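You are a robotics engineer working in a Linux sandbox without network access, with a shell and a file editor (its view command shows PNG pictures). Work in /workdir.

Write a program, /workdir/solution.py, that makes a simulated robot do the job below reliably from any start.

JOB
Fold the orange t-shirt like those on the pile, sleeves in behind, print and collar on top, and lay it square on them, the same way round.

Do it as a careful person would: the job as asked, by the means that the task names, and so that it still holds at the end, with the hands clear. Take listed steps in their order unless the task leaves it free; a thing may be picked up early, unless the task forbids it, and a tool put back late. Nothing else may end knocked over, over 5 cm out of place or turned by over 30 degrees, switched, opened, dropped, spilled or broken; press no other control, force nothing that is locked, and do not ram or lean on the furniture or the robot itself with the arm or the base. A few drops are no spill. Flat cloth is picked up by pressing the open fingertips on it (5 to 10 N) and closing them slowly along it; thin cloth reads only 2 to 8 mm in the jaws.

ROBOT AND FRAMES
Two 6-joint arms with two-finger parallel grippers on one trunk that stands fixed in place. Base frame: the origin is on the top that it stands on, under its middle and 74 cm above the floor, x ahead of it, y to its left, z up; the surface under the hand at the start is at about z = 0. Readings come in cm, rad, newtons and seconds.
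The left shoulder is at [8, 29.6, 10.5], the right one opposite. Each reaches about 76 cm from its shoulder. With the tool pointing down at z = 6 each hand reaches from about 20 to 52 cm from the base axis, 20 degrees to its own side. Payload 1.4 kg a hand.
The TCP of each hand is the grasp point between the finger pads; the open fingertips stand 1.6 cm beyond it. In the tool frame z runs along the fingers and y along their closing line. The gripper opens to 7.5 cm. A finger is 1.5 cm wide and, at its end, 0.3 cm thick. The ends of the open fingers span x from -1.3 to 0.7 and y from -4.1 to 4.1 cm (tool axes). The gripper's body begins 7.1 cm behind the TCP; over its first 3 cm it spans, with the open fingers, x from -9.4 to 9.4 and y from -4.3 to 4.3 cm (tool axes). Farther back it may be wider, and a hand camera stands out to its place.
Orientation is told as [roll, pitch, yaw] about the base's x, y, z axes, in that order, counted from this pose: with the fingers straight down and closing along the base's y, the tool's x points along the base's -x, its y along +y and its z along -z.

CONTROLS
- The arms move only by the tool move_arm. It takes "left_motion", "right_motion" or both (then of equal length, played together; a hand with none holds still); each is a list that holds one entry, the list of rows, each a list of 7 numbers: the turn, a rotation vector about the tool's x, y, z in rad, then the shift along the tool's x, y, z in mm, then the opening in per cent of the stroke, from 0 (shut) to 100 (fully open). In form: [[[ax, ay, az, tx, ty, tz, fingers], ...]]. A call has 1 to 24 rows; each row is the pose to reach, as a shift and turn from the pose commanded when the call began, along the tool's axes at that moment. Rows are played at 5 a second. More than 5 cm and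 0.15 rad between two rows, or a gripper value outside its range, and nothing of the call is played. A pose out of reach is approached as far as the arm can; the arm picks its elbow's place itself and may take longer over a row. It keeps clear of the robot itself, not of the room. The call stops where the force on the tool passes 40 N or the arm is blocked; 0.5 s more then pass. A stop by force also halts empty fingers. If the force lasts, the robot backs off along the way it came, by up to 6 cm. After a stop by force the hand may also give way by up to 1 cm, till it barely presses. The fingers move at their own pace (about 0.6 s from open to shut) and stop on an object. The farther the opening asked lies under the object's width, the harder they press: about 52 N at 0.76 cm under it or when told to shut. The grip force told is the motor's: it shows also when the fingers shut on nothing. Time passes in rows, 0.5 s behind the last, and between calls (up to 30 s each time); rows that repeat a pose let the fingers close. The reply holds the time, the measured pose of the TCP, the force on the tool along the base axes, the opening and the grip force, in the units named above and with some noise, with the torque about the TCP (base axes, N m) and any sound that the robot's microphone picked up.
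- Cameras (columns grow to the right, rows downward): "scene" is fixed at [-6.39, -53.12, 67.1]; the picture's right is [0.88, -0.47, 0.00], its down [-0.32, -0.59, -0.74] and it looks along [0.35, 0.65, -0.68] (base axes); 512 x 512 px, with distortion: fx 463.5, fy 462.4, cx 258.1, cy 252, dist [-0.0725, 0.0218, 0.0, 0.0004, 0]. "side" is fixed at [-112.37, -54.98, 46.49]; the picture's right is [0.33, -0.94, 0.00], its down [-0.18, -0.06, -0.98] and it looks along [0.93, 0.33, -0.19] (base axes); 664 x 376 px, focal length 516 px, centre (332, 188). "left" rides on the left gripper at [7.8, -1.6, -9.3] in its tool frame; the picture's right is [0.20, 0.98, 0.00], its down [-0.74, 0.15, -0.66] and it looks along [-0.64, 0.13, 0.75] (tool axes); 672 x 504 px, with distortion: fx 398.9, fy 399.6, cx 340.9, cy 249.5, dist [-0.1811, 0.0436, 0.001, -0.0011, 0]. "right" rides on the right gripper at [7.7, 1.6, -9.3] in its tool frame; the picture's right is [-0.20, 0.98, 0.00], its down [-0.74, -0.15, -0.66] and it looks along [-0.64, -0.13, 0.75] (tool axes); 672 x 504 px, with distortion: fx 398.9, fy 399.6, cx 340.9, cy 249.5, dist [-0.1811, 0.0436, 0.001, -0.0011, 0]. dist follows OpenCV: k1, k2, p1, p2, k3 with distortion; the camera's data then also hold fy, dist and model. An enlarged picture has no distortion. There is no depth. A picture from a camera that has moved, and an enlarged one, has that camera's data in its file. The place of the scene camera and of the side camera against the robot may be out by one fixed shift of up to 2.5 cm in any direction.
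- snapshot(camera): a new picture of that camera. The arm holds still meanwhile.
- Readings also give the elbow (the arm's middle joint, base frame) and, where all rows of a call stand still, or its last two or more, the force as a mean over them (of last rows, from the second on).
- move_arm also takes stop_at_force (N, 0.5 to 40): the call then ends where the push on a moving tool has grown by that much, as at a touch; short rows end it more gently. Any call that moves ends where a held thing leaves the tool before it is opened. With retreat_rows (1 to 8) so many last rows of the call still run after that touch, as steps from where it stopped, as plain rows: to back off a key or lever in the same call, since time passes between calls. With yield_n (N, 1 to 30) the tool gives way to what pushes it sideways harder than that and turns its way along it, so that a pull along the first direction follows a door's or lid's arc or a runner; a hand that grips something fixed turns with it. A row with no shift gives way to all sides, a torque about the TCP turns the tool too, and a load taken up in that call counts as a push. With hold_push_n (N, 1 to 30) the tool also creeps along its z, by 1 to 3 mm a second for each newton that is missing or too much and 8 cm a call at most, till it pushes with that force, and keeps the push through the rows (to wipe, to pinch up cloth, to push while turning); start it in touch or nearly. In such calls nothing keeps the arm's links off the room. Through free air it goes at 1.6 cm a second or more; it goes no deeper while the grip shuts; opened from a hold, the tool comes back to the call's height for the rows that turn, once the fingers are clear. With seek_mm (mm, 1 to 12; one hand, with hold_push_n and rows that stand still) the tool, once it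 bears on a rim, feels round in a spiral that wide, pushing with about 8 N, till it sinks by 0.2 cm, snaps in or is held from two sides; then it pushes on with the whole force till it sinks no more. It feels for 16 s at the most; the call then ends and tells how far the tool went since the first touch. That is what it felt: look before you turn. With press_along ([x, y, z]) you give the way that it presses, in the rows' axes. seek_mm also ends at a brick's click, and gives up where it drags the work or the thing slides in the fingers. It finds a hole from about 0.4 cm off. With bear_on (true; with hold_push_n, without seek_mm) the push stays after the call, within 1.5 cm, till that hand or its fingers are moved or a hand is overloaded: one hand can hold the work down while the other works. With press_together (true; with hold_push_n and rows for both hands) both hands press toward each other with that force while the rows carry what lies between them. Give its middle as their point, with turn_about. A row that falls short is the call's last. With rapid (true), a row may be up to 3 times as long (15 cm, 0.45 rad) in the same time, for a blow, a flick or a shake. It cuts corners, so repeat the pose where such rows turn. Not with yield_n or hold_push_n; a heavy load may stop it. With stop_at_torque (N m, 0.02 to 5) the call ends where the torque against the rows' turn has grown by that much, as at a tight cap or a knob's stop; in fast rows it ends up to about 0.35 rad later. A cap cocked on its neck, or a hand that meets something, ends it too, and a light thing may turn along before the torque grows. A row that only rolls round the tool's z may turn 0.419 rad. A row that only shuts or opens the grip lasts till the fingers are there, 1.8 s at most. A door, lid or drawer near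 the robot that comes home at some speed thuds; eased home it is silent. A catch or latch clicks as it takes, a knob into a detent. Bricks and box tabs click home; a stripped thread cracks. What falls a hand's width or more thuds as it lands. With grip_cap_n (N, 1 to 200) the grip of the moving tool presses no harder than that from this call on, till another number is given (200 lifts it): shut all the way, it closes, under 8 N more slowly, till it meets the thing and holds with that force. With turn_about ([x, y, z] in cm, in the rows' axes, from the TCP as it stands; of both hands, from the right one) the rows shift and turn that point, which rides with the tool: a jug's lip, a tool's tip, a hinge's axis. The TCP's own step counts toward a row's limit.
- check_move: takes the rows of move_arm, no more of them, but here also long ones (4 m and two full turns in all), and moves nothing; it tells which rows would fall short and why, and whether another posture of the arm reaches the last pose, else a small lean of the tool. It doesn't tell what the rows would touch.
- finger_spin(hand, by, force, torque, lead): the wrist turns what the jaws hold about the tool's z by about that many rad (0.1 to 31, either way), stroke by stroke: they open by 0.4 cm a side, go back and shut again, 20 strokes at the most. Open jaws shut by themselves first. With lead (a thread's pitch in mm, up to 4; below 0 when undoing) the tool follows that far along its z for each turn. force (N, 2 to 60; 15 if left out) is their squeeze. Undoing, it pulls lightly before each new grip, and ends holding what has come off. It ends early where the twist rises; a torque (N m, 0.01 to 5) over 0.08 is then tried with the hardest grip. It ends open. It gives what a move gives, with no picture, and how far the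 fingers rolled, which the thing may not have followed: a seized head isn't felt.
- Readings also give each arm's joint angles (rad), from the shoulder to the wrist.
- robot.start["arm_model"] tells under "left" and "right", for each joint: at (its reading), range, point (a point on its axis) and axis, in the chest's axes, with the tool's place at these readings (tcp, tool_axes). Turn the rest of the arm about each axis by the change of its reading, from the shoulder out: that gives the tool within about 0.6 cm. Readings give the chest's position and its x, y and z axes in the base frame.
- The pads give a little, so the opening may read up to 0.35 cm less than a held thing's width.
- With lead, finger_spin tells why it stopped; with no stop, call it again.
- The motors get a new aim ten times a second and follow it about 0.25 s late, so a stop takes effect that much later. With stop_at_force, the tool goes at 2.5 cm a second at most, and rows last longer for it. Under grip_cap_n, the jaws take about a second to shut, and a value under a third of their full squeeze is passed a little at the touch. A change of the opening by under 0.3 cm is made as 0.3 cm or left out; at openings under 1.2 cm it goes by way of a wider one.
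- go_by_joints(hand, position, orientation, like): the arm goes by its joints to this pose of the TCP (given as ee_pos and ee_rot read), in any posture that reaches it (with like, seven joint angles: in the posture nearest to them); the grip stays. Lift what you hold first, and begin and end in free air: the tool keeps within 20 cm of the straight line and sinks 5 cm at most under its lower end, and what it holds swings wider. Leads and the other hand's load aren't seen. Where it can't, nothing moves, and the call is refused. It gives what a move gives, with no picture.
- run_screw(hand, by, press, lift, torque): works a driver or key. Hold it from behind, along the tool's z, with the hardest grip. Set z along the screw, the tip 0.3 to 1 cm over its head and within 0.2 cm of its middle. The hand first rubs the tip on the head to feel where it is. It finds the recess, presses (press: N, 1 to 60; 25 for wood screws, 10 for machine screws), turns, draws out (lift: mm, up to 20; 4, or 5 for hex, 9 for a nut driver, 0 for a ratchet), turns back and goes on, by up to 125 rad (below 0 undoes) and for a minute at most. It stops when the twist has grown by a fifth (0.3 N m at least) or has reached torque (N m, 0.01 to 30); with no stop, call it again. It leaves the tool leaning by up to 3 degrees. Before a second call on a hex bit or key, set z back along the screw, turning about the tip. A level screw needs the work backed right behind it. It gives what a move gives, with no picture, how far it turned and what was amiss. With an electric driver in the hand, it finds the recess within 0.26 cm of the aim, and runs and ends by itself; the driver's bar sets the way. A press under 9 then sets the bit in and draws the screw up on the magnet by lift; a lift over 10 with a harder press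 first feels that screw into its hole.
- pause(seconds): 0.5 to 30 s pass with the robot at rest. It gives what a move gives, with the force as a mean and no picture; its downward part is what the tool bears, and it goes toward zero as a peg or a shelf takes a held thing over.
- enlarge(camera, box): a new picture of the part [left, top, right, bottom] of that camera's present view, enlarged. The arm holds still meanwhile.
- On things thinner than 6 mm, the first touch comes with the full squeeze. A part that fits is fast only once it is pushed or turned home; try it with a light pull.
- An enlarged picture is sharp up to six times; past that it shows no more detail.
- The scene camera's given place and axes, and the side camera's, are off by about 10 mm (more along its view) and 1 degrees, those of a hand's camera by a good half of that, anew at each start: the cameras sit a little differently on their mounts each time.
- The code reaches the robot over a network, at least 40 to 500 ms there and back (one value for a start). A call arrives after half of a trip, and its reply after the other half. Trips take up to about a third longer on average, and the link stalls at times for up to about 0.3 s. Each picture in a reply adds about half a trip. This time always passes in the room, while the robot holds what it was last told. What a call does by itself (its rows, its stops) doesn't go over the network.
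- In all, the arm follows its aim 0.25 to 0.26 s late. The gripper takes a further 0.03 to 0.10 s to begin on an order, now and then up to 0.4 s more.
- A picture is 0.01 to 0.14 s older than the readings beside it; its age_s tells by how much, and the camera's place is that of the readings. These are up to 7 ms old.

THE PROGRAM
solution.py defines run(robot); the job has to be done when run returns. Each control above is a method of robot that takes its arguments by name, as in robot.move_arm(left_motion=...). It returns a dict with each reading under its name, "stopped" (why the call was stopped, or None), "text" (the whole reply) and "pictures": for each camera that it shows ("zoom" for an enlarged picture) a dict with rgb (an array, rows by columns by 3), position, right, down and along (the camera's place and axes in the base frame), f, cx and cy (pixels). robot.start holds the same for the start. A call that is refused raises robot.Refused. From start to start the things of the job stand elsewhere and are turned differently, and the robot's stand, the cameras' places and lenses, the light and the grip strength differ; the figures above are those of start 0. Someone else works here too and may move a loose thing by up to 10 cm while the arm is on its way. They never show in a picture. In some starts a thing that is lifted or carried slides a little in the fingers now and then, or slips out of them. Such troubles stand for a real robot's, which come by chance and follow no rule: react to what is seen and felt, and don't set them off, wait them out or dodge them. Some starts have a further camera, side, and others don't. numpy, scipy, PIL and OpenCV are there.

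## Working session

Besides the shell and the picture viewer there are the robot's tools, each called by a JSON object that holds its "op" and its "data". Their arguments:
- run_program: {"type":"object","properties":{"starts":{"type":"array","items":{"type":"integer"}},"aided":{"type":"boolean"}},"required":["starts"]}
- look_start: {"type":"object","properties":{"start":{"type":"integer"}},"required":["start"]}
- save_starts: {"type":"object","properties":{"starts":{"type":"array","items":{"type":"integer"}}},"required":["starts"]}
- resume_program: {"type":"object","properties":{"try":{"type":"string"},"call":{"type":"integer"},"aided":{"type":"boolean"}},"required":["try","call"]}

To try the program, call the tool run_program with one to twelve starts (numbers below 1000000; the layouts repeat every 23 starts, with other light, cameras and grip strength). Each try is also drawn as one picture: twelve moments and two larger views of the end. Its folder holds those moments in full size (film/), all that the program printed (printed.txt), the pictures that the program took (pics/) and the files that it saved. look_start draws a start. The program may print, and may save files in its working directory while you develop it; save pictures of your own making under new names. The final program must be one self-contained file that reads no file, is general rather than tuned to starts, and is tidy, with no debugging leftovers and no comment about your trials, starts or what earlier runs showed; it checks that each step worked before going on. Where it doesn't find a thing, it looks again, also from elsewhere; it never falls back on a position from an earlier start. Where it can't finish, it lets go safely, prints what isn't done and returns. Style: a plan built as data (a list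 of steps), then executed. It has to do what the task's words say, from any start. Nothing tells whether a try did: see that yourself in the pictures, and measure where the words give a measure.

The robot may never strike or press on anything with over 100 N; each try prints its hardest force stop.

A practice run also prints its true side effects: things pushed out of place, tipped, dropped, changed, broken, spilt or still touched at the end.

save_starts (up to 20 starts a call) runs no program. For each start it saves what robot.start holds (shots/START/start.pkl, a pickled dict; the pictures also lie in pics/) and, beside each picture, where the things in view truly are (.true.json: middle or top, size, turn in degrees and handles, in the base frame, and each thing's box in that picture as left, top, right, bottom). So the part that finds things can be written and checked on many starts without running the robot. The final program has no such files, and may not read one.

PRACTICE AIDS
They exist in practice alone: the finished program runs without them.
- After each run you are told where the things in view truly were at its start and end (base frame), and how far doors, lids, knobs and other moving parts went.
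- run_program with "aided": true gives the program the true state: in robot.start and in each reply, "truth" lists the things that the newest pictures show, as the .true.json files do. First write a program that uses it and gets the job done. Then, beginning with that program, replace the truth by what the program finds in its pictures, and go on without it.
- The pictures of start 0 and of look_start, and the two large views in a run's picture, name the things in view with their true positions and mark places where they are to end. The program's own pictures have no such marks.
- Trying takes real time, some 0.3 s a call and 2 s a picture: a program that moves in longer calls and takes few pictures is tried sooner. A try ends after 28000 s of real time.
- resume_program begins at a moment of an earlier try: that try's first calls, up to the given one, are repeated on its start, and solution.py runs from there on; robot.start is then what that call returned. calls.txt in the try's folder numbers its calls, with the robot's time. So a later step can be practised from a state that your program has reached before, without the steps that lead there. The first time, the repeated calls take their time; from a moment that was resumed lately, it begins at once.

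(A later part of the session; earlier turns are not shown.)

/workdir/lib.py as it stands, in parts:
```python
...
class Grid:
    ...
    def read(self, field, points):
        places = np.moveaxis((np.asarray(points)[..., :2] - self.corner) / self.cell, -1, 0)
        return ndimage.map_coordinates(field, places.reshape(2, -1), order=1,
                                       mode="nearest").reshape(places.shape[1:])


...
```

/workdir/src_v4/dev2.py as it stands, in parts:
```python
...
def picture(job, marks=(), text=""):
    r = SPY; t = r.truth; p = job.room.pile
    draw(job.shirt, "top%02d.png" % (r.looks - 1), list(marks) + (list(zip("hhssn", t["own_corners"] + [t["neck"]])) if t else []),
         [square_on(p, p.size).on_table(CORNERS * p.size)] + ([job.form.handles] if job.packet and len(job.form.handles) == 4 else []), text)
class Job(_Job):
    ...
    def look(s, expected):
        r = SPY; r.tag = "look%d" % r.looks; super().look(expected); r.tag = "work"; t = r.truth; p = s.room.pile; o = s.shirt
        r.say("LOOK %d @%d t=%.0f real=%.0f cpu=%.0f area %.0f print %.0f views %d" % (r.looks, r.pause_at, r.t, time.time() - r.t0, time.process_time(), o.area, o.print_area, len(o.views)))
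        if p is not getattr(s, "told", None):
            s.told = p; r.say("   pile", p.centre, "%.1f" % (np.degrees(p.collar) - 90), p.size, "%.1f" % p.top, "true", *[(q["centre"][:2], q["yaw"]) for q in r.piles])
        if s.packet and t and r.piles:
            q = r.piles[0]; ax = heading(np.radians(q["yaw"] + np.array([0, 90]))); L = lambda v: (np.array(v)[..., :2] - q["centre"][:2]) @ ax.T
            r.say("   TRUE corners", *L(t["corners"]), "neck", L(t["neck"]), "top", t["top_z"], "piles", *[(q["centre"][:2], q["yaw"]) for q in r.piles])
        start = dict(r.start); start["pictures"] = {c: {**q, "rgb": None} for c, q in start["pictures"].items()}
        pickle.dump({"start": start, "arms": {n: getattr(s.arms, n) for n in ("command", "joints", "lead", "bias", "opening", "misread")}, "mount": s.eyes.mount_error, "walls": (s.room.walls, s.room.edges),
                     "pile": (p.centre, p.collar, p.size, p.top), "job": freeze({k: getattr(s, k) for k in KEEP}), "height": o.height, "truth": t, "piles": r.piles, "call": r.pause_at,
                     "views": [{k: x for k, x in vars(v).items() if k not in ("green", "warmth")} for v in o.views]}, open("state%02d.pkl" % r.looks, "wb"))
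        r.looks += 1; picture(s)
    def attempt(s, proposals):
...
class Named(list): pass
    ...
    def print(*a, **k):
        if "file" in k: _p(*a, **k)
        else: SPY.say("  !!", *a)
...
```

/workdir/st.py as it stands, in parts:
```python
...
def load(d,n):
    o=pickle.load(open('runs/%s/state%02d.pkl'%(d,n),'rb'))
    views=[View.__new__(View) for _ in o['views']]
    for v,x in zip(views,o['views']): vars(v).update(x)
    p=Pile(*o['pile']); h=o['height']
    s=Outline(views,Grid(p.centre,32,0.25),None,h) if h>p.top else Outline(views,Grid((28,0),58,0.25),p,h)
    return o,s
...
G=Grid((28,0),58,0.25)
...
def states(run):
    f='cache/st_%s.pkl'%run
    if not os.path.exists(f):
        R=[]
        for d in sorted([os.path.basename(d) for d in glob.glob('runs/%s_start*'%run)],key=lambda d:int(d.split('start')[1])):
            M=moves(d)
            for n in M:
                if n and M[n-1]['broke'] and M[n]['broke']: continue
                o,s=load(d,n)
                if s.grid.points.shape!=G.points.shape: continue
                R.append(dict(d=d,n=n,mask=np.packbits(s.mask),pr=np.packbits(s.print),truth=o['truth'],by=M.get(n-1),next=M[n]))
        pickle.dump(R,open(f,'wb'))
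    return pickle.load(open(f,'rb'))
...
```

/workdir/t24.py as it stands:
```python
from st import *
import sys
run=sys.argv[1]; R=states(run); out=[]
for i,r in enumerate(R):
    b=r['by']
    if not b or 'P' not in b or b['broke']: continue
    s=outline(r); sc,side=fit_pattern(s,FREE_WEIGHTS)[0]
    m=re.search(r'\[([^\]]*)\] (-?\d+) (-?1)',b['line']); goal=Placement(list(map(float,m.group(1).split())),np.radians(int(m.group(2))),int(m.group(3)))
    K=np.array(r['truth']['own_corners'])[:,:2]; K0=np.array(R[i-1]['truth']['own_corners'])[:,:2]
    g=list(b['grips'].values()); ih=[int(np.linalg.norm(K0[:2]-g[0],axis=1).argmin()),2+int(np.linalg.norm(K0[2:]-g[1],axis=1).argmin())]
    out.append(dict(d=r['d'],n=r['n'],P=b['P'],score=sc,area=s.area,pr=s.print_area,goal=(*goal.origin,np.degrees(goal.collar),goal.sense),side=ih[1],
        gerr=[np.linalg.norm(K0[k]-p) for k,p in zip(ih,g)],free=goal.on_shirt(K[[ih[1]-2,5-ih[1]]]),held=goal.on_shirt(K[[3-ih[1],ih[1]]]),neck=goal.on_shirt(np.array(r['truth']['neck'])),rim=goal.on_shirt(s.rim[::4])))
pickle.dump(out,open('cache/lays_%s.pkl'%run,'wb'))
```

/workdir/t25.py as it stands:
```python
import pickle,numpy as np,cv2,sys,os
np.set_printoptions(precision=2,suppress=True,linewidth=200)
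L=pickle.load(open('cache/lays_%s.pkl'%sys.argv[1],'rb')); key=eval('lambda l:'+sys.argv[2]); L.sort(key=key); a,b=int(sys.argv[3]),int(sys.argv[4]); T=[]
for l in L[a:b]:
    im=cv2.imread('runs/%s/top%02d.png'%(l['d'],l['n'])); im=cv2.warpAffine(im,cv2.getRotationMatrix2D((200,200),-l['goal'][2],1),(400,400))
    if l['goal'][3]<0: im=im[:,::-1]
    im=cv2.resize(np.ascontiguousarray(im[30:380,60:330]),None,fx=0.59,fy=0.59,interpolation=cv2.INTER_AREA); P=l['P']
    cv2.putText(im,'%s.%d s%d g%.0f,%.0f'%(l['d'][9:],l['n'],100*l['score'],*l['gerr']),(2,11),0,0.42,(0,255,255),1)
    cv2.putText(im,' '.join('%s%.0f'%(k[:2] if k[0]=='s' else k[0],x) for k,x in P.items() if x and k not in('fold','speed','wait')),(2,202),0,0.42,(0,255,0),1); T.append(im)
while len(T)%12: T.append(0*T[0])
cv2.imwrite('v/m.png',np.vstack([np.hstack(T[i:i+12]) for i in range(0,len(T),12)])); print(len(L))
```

View /workdir/v/m.png

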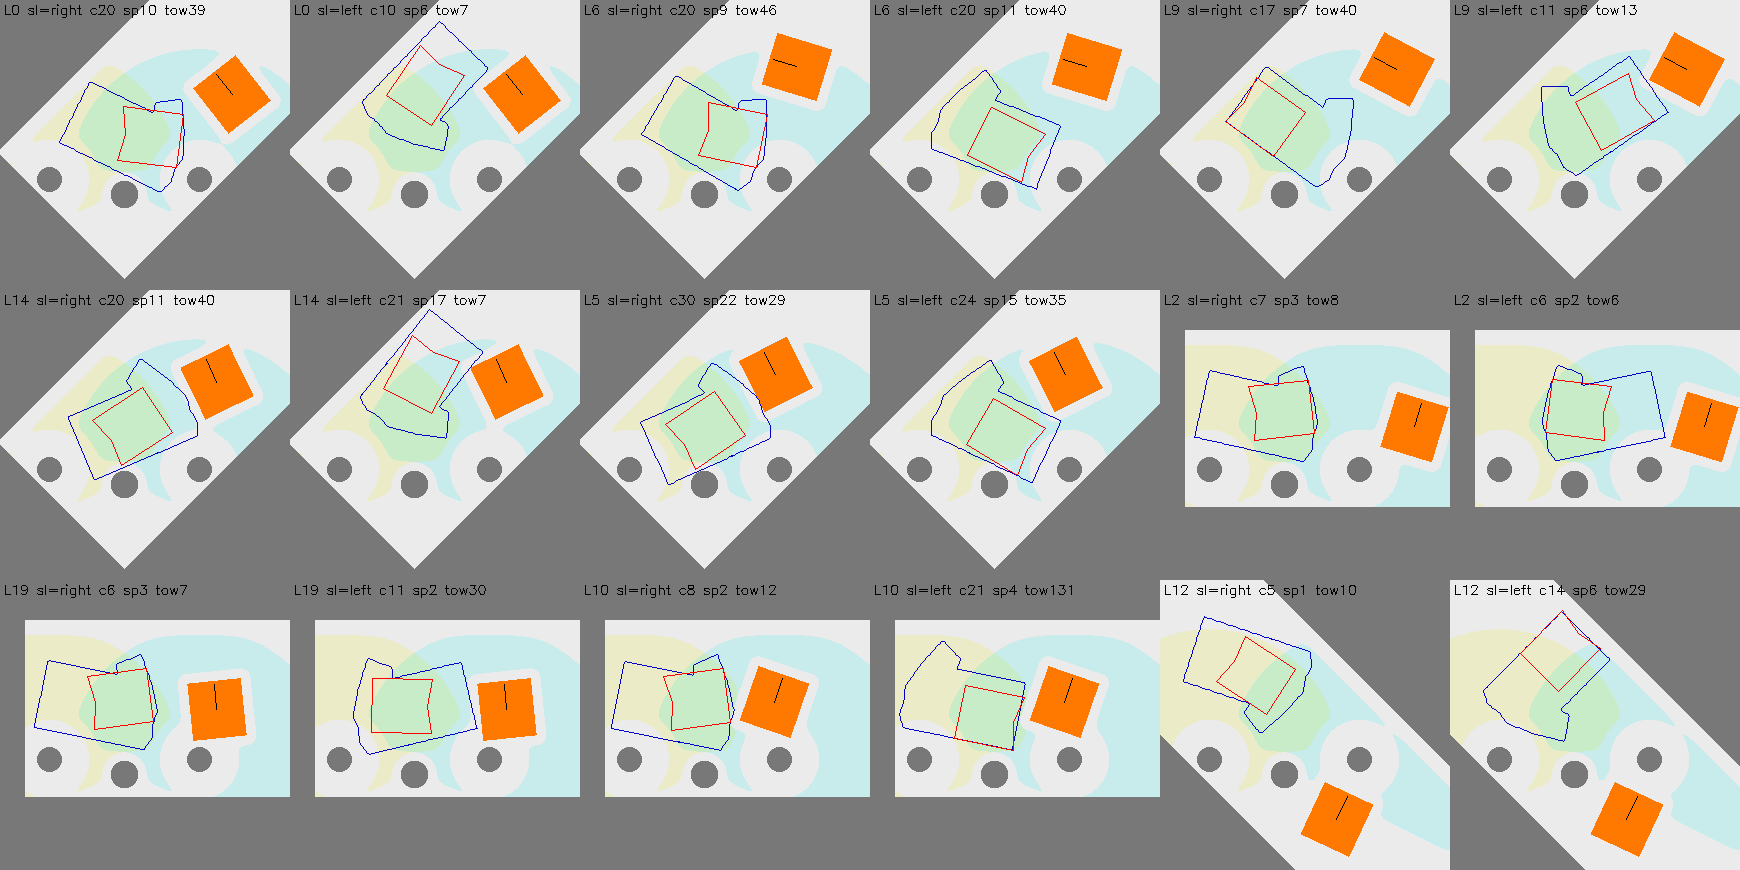

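{"op": "run_program", "data": {"starts": [48,50,56,36,38,65,24,21,46,55,37,52], "aided": true}}

```text
start 48: the program ran to its end; ended at 479 s after 273 calls; force stops 0; side effects: none; picture: runs/036_start48/film.png
truly, at the start (base frame, cm): orange t-shirt middle [19.9, -1.0, 2.6], its own corners (two of the hem, then the upper outer ends) [[15.3, 0.6, 0.2], [20.7, -2.3, 2.7], [10.2, 7.0, 0.2], [17.8, -9.5, 0.1]], the middle of its top edge [27.0, 9.5, 0.3], 20% lying open; folded orange t-shirt middle [23.3, -51.9, 3.1], turned -107.0 degrees; folded orange t-shirt middle [23.2, -51.6, 1.0], turned -109.0 degrees
truly, at the end (base frame, cm): orange t-shirt middle [26.8, 9.3, 0.8], its own corners (two of the hem, then the upper outer ends) [[42.6, 25.5, 2.4], [23.9, 33.3, 0.7], [20.4, 0.8, 0.1], [48.0, -5.3, 0.5]], the middle of its top edge [21.8, -7.8, 0.8], 69% lying open

start 50: the program ran to its end; ended at 485 s after 266 calls; force stops 0; side effects: none; picture: runs/036_start50/film.png
truly, at the start (base frame, cm): orange t-shirt middle [12.8, 2.8, 2.6], its own corners (two of the hem, then the upper outer ends) [[8.1, 4.3, 0.2], [13.6, 1.5, 2.7], [2.9, 10.5, 0.2], [10.9, -5.8, 0.1]], the middle of its top edge [19.5, 13.5, 0.3], 20% lying open; folded orange t-shirt middle [27.2, -49.5, 3.1], turned -86.0 degrees; folded orange t-shirt middle [27.2, -49.0, 1.0], turned -89.0 degrees
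truly, at the end (base frame, cm): orange t-shirt middle [26.0, -8.8, 0.7], its own corners (two of the hem, then the upper outer ends) [[42.4, -30.4, 0.2], [20.4, -34.8, 0.6], [25.6, 4.5, 1.1], [44.6, 5.4, 0.1]], the middle of its top edge [17.6, 10.2, 0.2], 68% lying open; folded orange t-shirt middle [27.2, -49.5, 3.1], turned -86.0 degrees; folded orange t-shirt middle [27.2, -49.0, 1.0], turned -89.0 degrees

start 56: the program ran to its end; ended at 496 s after 303 calls; force stops 0; side effects: none; picture: runs/036_start56/film.png
truly, at the start (base frame, cm): orange t-shirt middle [21.9, 6.8, 2.6], its own corners (two of the hem, then the upper outer ends) [[17.9, 9.8, 0.2], [22.2, 5.3, 2.7], [15.2, 17.4, 0.2], [17.2, -0.6, 0.1]], the middle of its top edge [31.8, 14.5, 0.3], 20% lying open; folded orange t-shirt middle [29.3, -27.9, 3.1], turned -109.0 degrees; folded orange t-shirt middle [29.1, -27.5, 1.0], turned -111.0 degrees
truly, at the end (base frame, cm): orange t-shirt middle [27.0, 18.7, 0.8], its own corners (two of the hem, then the upper outer ends) [[47.3, -2.2, 1.1], [47.5, 30.4, 0.2], [15.9, 43.9, 1.6], [11.3, -2.3, 1.3]], the middle of its top edge [12.0, 21.3, 0.2], 76% lying open

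start 36: the program ran to its end; ended at 489 s after 299 calls; force stops 0; side effects: none; picture: runs/036_start36/film.png
truly, at the start (base frame, cm): orange t-shirt middle [23.3, 4.4, 2.6], its own corners (two of the hem, then the upper outer ends) [[19.3, 7.4, 0.2], [23.6, 2.9, 2.7], [16.4, 15.0, 0.2], [18.6, -3.1, 0.1]], the middle of its top edge [33.1, 12.2, 0.3], 20% lying open; folded orange t-shirt middle [28.7, -25.3, 3.1], turned -63.0 degrees; folded orange t-shirt middle [28.3, -25.1, 1.0], turned -66.0 degrees
truly, at the end (base frame, cm): orange t-shirt middle [26.9, 14.2, 1.4], its own corners (two of the hem, then the upper outer ends) [[39.4, 31.6, 0.2], [31.9, 34.4, 0.5], [32.6, 3.2, 0.1], [34.7, 10.8, 0.1]], the middle of its top edge [17.4, 3.8, 4.1], 48% lying open; folded orange t-shirt middle [28.7, -25.3, 3.1], turned -63.0 degrees; folded orange t-shirt middle [28.3, -25.1, 1.0], turned -66.0 degrees

start 38: the program ran to its end; ended at 469 s after 269 calls; force stops 0; side effects: none; picture: runs/036_start38/film.png
truly, at the start (base frame, cm): orange t-shirt middle [21.3, 4.1, 2.6], its own corners (two of the hem, then the upper outer ends) [[16.9, 6.4, 0.2], [21.8, 2.7, 2.7], [12.8, 13.5, 0.2], [17.8, -4.0, 0.1]], the middle of its top edge [29.7, 13.4, 0.3], 20% lying open; folded orange t-shirt middle [28.9, -42.5, 3.1], turned -102.0 degrees; folded orange t-shirt middle [28.7, -42.6, 1.0], turned -105.0 degrees
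truly, at the end (base frame, cm): orange t-shirt middle [31.6, 14.7, 1.4], its own corners (two of the hem, then the upper outer ends) [[25.1, 35.1, 2.0], [39.4, 24.5, 2.1], [15.8, 2.5, 1.1], [29.5, 17.1, 0.1]], the middle of its top edge [38.8, -0.6, 0.4], 38% lying open

start 65: the program ran to its end; ended at 487 s after 267 calls; force stops 0; side effects: none; picture: runs/036_start65/film.png
truly, at the start (base frame, cm): orange t-shirt middle [19.6, -1.5, 2.6], its own corners (two of the hem, then the upper outer ends) [[15.1, 0.8, 0.2], [20.2, -2.9, 2.7], [11.0, 7.8, 0.2], [16.2, -9.6, 0.1]], the middle of its top edge [27.9, 7.9, 0.3], 19% lying open; folded orange t-shirt middle [26.3, -36.9, 3.1], turned -84.0 degrees; folded orange t-shirt middle [26.4, -36.2, 1.0], turned -87.0 degrees
truly, at the end (base frame, cm): orange t-shirt middle [33.1, 13.4, 1.5], its own corners (two of the hem, then the upper outer ends) [[41.5, 3.7, 1.7], [21.2, -4.9, 1.1], [32.4, 1.5, 0.9], [23.3, 33.3, 1.2]], the middle of its top edge [42.3, 22.9, 0.3], 38% lying open

start 24: the program ran to its end; ended at 475 s after 252 calls; force stops 0; side effects: none; picture: runs/036_start24/film.png
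truly, at the start (base frame, cm): orange t-shirt middle [23.8, 13.0, 2.6], its own corners (two of the hem, then the upper outer ends) [[23.3, 18.0, 0.2], [23.0, 11.8, 2.7], [27.0, 25.2, 0.2], [15.2, 11.4, 0.1]], the middle of its top edge [36.3, 11.1, 0.3], 20% lying open
truly, at the end (base frame, cm): orange t-shirt middle [29.0, 16.1, 0.6], its own corners (two of the hem, then the upper outer ends) [[49.8, 33.6, 0.2], [31.2, 41.8, 1.0], [25.5, 3.3, 1.2], [44.1, -1.7, 0.3]], the middle of its top edge [15.8, -1.4, 0.2], 72% lying open

start 21: the program ran to its end; ended at 469 s after 285 calls; force stops 0; side effects: none; picture: runs/036_start21/film.png
truly, at the start (base frame, cm): orange t-shirt middle [21.0, 18.4, 2.6], its own corners (two of the hem, then the upper outer ends) [[18.3, 22.5, 0.2], [20.8, 16.8, 2.7], [18.2, 30.6, 0.2], [14.0, 13.0, 0.1]], the middle of its top edge [32.9, 22.3, 0.3], 20% lying open
truly, at the end (base frame, cm): orange t-shirt middle [18.6, 17.0, 1.9], its own corners (two of the hem, then the upper outer ends) [[20.2, 18.3, 2.6], [30.5, 39.4, 0.9], [25.3, 9.3, 1.6], [17.7, 11.9, 0.7]], the middle of its top edge [15.1, 5.0, 1.9], 29% lying open

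start 46: the program ran to its end; ended at 488 s after 278 calls; force stops 0; side effects: none; picture: runs/036_start46/film.png
truly, at the start (base frame, cm): orange t-shirt middle [16.4, -9.9, 2.6], its own corners (two of the hem, then the upper outer ends) [[12.0, -12.3, 0.2], [17.9, -10.2, 2.7], [4.0, -11.7, 0.2], [21.2, -17.2, 0.1]], the middle of its top edge [13.4, 2.3, 0.3], 20% lying open; folded orange t-shirt middle [40.2, -42.7, 3.1], turned -52.0 degrees; folded orange t-shirt middle [40.2, -43.0, 1.0], turned -54.0 degrees
truly, at the end (base frame, cm): orange t-shirt middle [43.6, 5.5, 1.2], its own corners (two of the hem, then the upper outer ends) [[62.0, -6.9, 0.4], [46.1, -16.9, 1.3], [20.7, 3.1, 0.5], [34.9, 3.7, 2.2]], the middle of its top edge [41.2, 13.5, 0.2], 49% lying open; folded orange t-shirt middle [40.2, -42.7, 3.1], turned -52.0 degrees; folded orange t-shirt middle [40.2, -43.0, 1.0], turned -54.0 degrees

start 55: the program ran to its end; ended at 517 s after 280 calls; force stops 0; side effects: none; picture: runs/036_start55/film.png
truly, at the start (base frame, cm): orange t-shirt middle [16.2, -4.9, 2.6], its own corners (two of the hem, then the upper outer ends) [[11.4, -6.4, 0.2], [17.6, -5.5, 2.7], [3.6, -4.3, 0.2], [19.5, -13.0, 0.1]], the middle of its top edge [15.5, 7.7, 0.3], 20% lying open; folded orange t-shirt middle [50.5, -45.1, 3.1], turned -28.0 degrees; folded orange t-shirt middle [49.7, -44.6, 1.0], turned -31.0 degrees
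truly, at the end (base frame, cm): orange t-shirt middle [28.2, -13.1, 0.7], its own corners (two of the hem, then the upper outer ends) [[37.1, -35.6, 1.9], [51.1, -27.6, 0.2], [41.9, 8.5, 0.8], [22.5, -2.2, 0.6]], the middle of its top edge [13.8, 4.2, 0.9], 72% lying open; folded orange t-shirt middle [50.5, -45.1, 3.1], turned -28.0 degrees; folded orange t-shirt middle [49.7, -44.6, 1.0], turned -31.0 degrees

start 37: the program ran to its end; ended at 501 s after 298 calls; force stops 0; side effects: none; picture: runs/036_start37/film.png
truly, at the start (base frame, cm): orange t-shirt middle [19.1, -10.0, 2.6], its own corners (two of the hem, then the upper outer ends) [[14.2, -9.6, 0.2], [20.2, -11.0, 2.7], [7.7, -4.7, 0.2], [19.2, -18.8, 0.1]], the middle of its top edge [23.3, 1.9, 0.3], 20% lying open; folded orange t-shirt middle [40.6, -37.4, 3.1], turned -64.0 degrees; folded orange t-shirt middle [40.2, -37.1, 1.0], turned -66.0 degrees
truly, at the end (base frame, cm): orange t-shirt middle [42.7, 1.5, 0.9], its own corners (two of the hem, then the upper outer ends) [[51.2, -3.9, 0.2], [68.5, -9.1, 0.8], [33.8, -17.5, 0.1], [34.4, 15.4, 0.1]], the middle of its top edge [25.6, 1.6, 0.2], 63% lying open; folded orange t-shirt middle [40.6, -37.4, 3.1], turned -64.0 degrees; folded orange t-shirt middle [40.2, -37.1, 1.0], turned -66.0 degrees

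start 52: the program ran to its end; ended at 437 s after 256 calls; force stops 0; side effects: none; picture: runs/036_start52/film.png
truly, at the start (base frame, cm): orange t-shirt middle [17.8, -8.1, 2.6], its own corners (two of the hem, then the upper outer ends) [[13.3, -10.3, 0.2], [19.3, -8.5, 2.7], [5.3, -9.5, 0.2], [22.4, -15.6, 0.1]], the middle of its top edge [15.1, 4.2, 0.3], 20% lying open; folded orange t-shirt middle [51.2, -37.1, 3.1], turned -17.0 degrees; folded orange t-shirt middle [50.8, -37.2, 1.0], turned -19.0 degrees
truly, at the end (base frame, cm): orange t-shirt middle [20.8, -2.2, 0.7], its own corners (two of the hem, then the upper outer ends) [[46.1, 8.4, 0.2], [29.8, 22.1, 0.8], [17.4, -13.4, 1.8], [29.5, -17.4, 0.1]], the middle of its top edge [3.2, -13.0, 0.2], 67% lying open
```

```bash
cd /workdir; grep -h "!!\|Error" runs/036*/brief.txt | cut -c1-130| sort | uniq -c; grep -c PARAM runs/036*/brief.txt | cut -d_ -f2 | tr '\n' ' '
python3 - <<'E'
s=open('src/dev2.py').read()
s=s.replace('''        r.looks += 1; picture(s)''','''        pickle.dump(dict(mask=np.packbits(o.mask), pr=np.packbits(o.print), truth=t, piles=r.piles, shape=o.mask.shape), open("mask%02d.pkl" % r.looks, "wb"))
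        r.looks += 1; picture(s)''')
open('src/dev2.py','w').write(s)
s=open('st.py').read()
s=s.replace('''                o,s=load(d,n)
''','''                if os.path.exists('runs/%s/mask%02d.pkl'%(d,n)):
                    o=pickle.load(open('runs/%s/mask%02d.pkl'%(d,n),'rb'))
                    if o['shape']==G.points.shape[:2]: R.append(dict(o,d=d,n=n,by=M.get(n-1),next=M[n]))
                    continue
                o,s=load(d,n)
''')
open('st.py','w').write(s)
s=open('t25.py').read()
s=s.replace("k not in('fold','speed','wait')","k not in('fold','speed','wait','flip')").replace("(2,202),0,0.42","(2,202),0,0.38")
open('t25.py','w').write(s)
E
OMP_NUM_THREADS=1 python3 t24.py 036; rm -f v/m.png; python3 t25.py 036 "(-l['P']['flip'],l['P']['Hem'],l['P']['Top'],l['P']['pull'])" 0 72; python3 -c "
import pickle; L=pickle.load(open('cache/lays_036.pkl','rb')); print(sum(l['P']['flip'] for l in L))"
```

```text
      5   !! A move had to be broken off: a pinch took no cloth.
      3   !! A move had to be broken off: a pose was out of reach.
      2   !! A move had to be broken off: stopped in row 13 (left hand): the held thing left the tool; the commanded pose is now the measu
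      1   !! A move had to be broken off: stopped in row 24 (right hand): the arm was blocked; the commanded pose is now the measured one.
start21/brief.txt:3 start24/brief.txt:10 start36/brief.txt:2 start37/brief.txt:6 start38/brief.txt:4 start46/brief.txt:5 start48/brief.txt:5 start50/brief.txt:5 start52/brief.txt:8 start55/brief.txt:4 start56/brief.txt:3 start65/brief.txt:8 60
45.0
```

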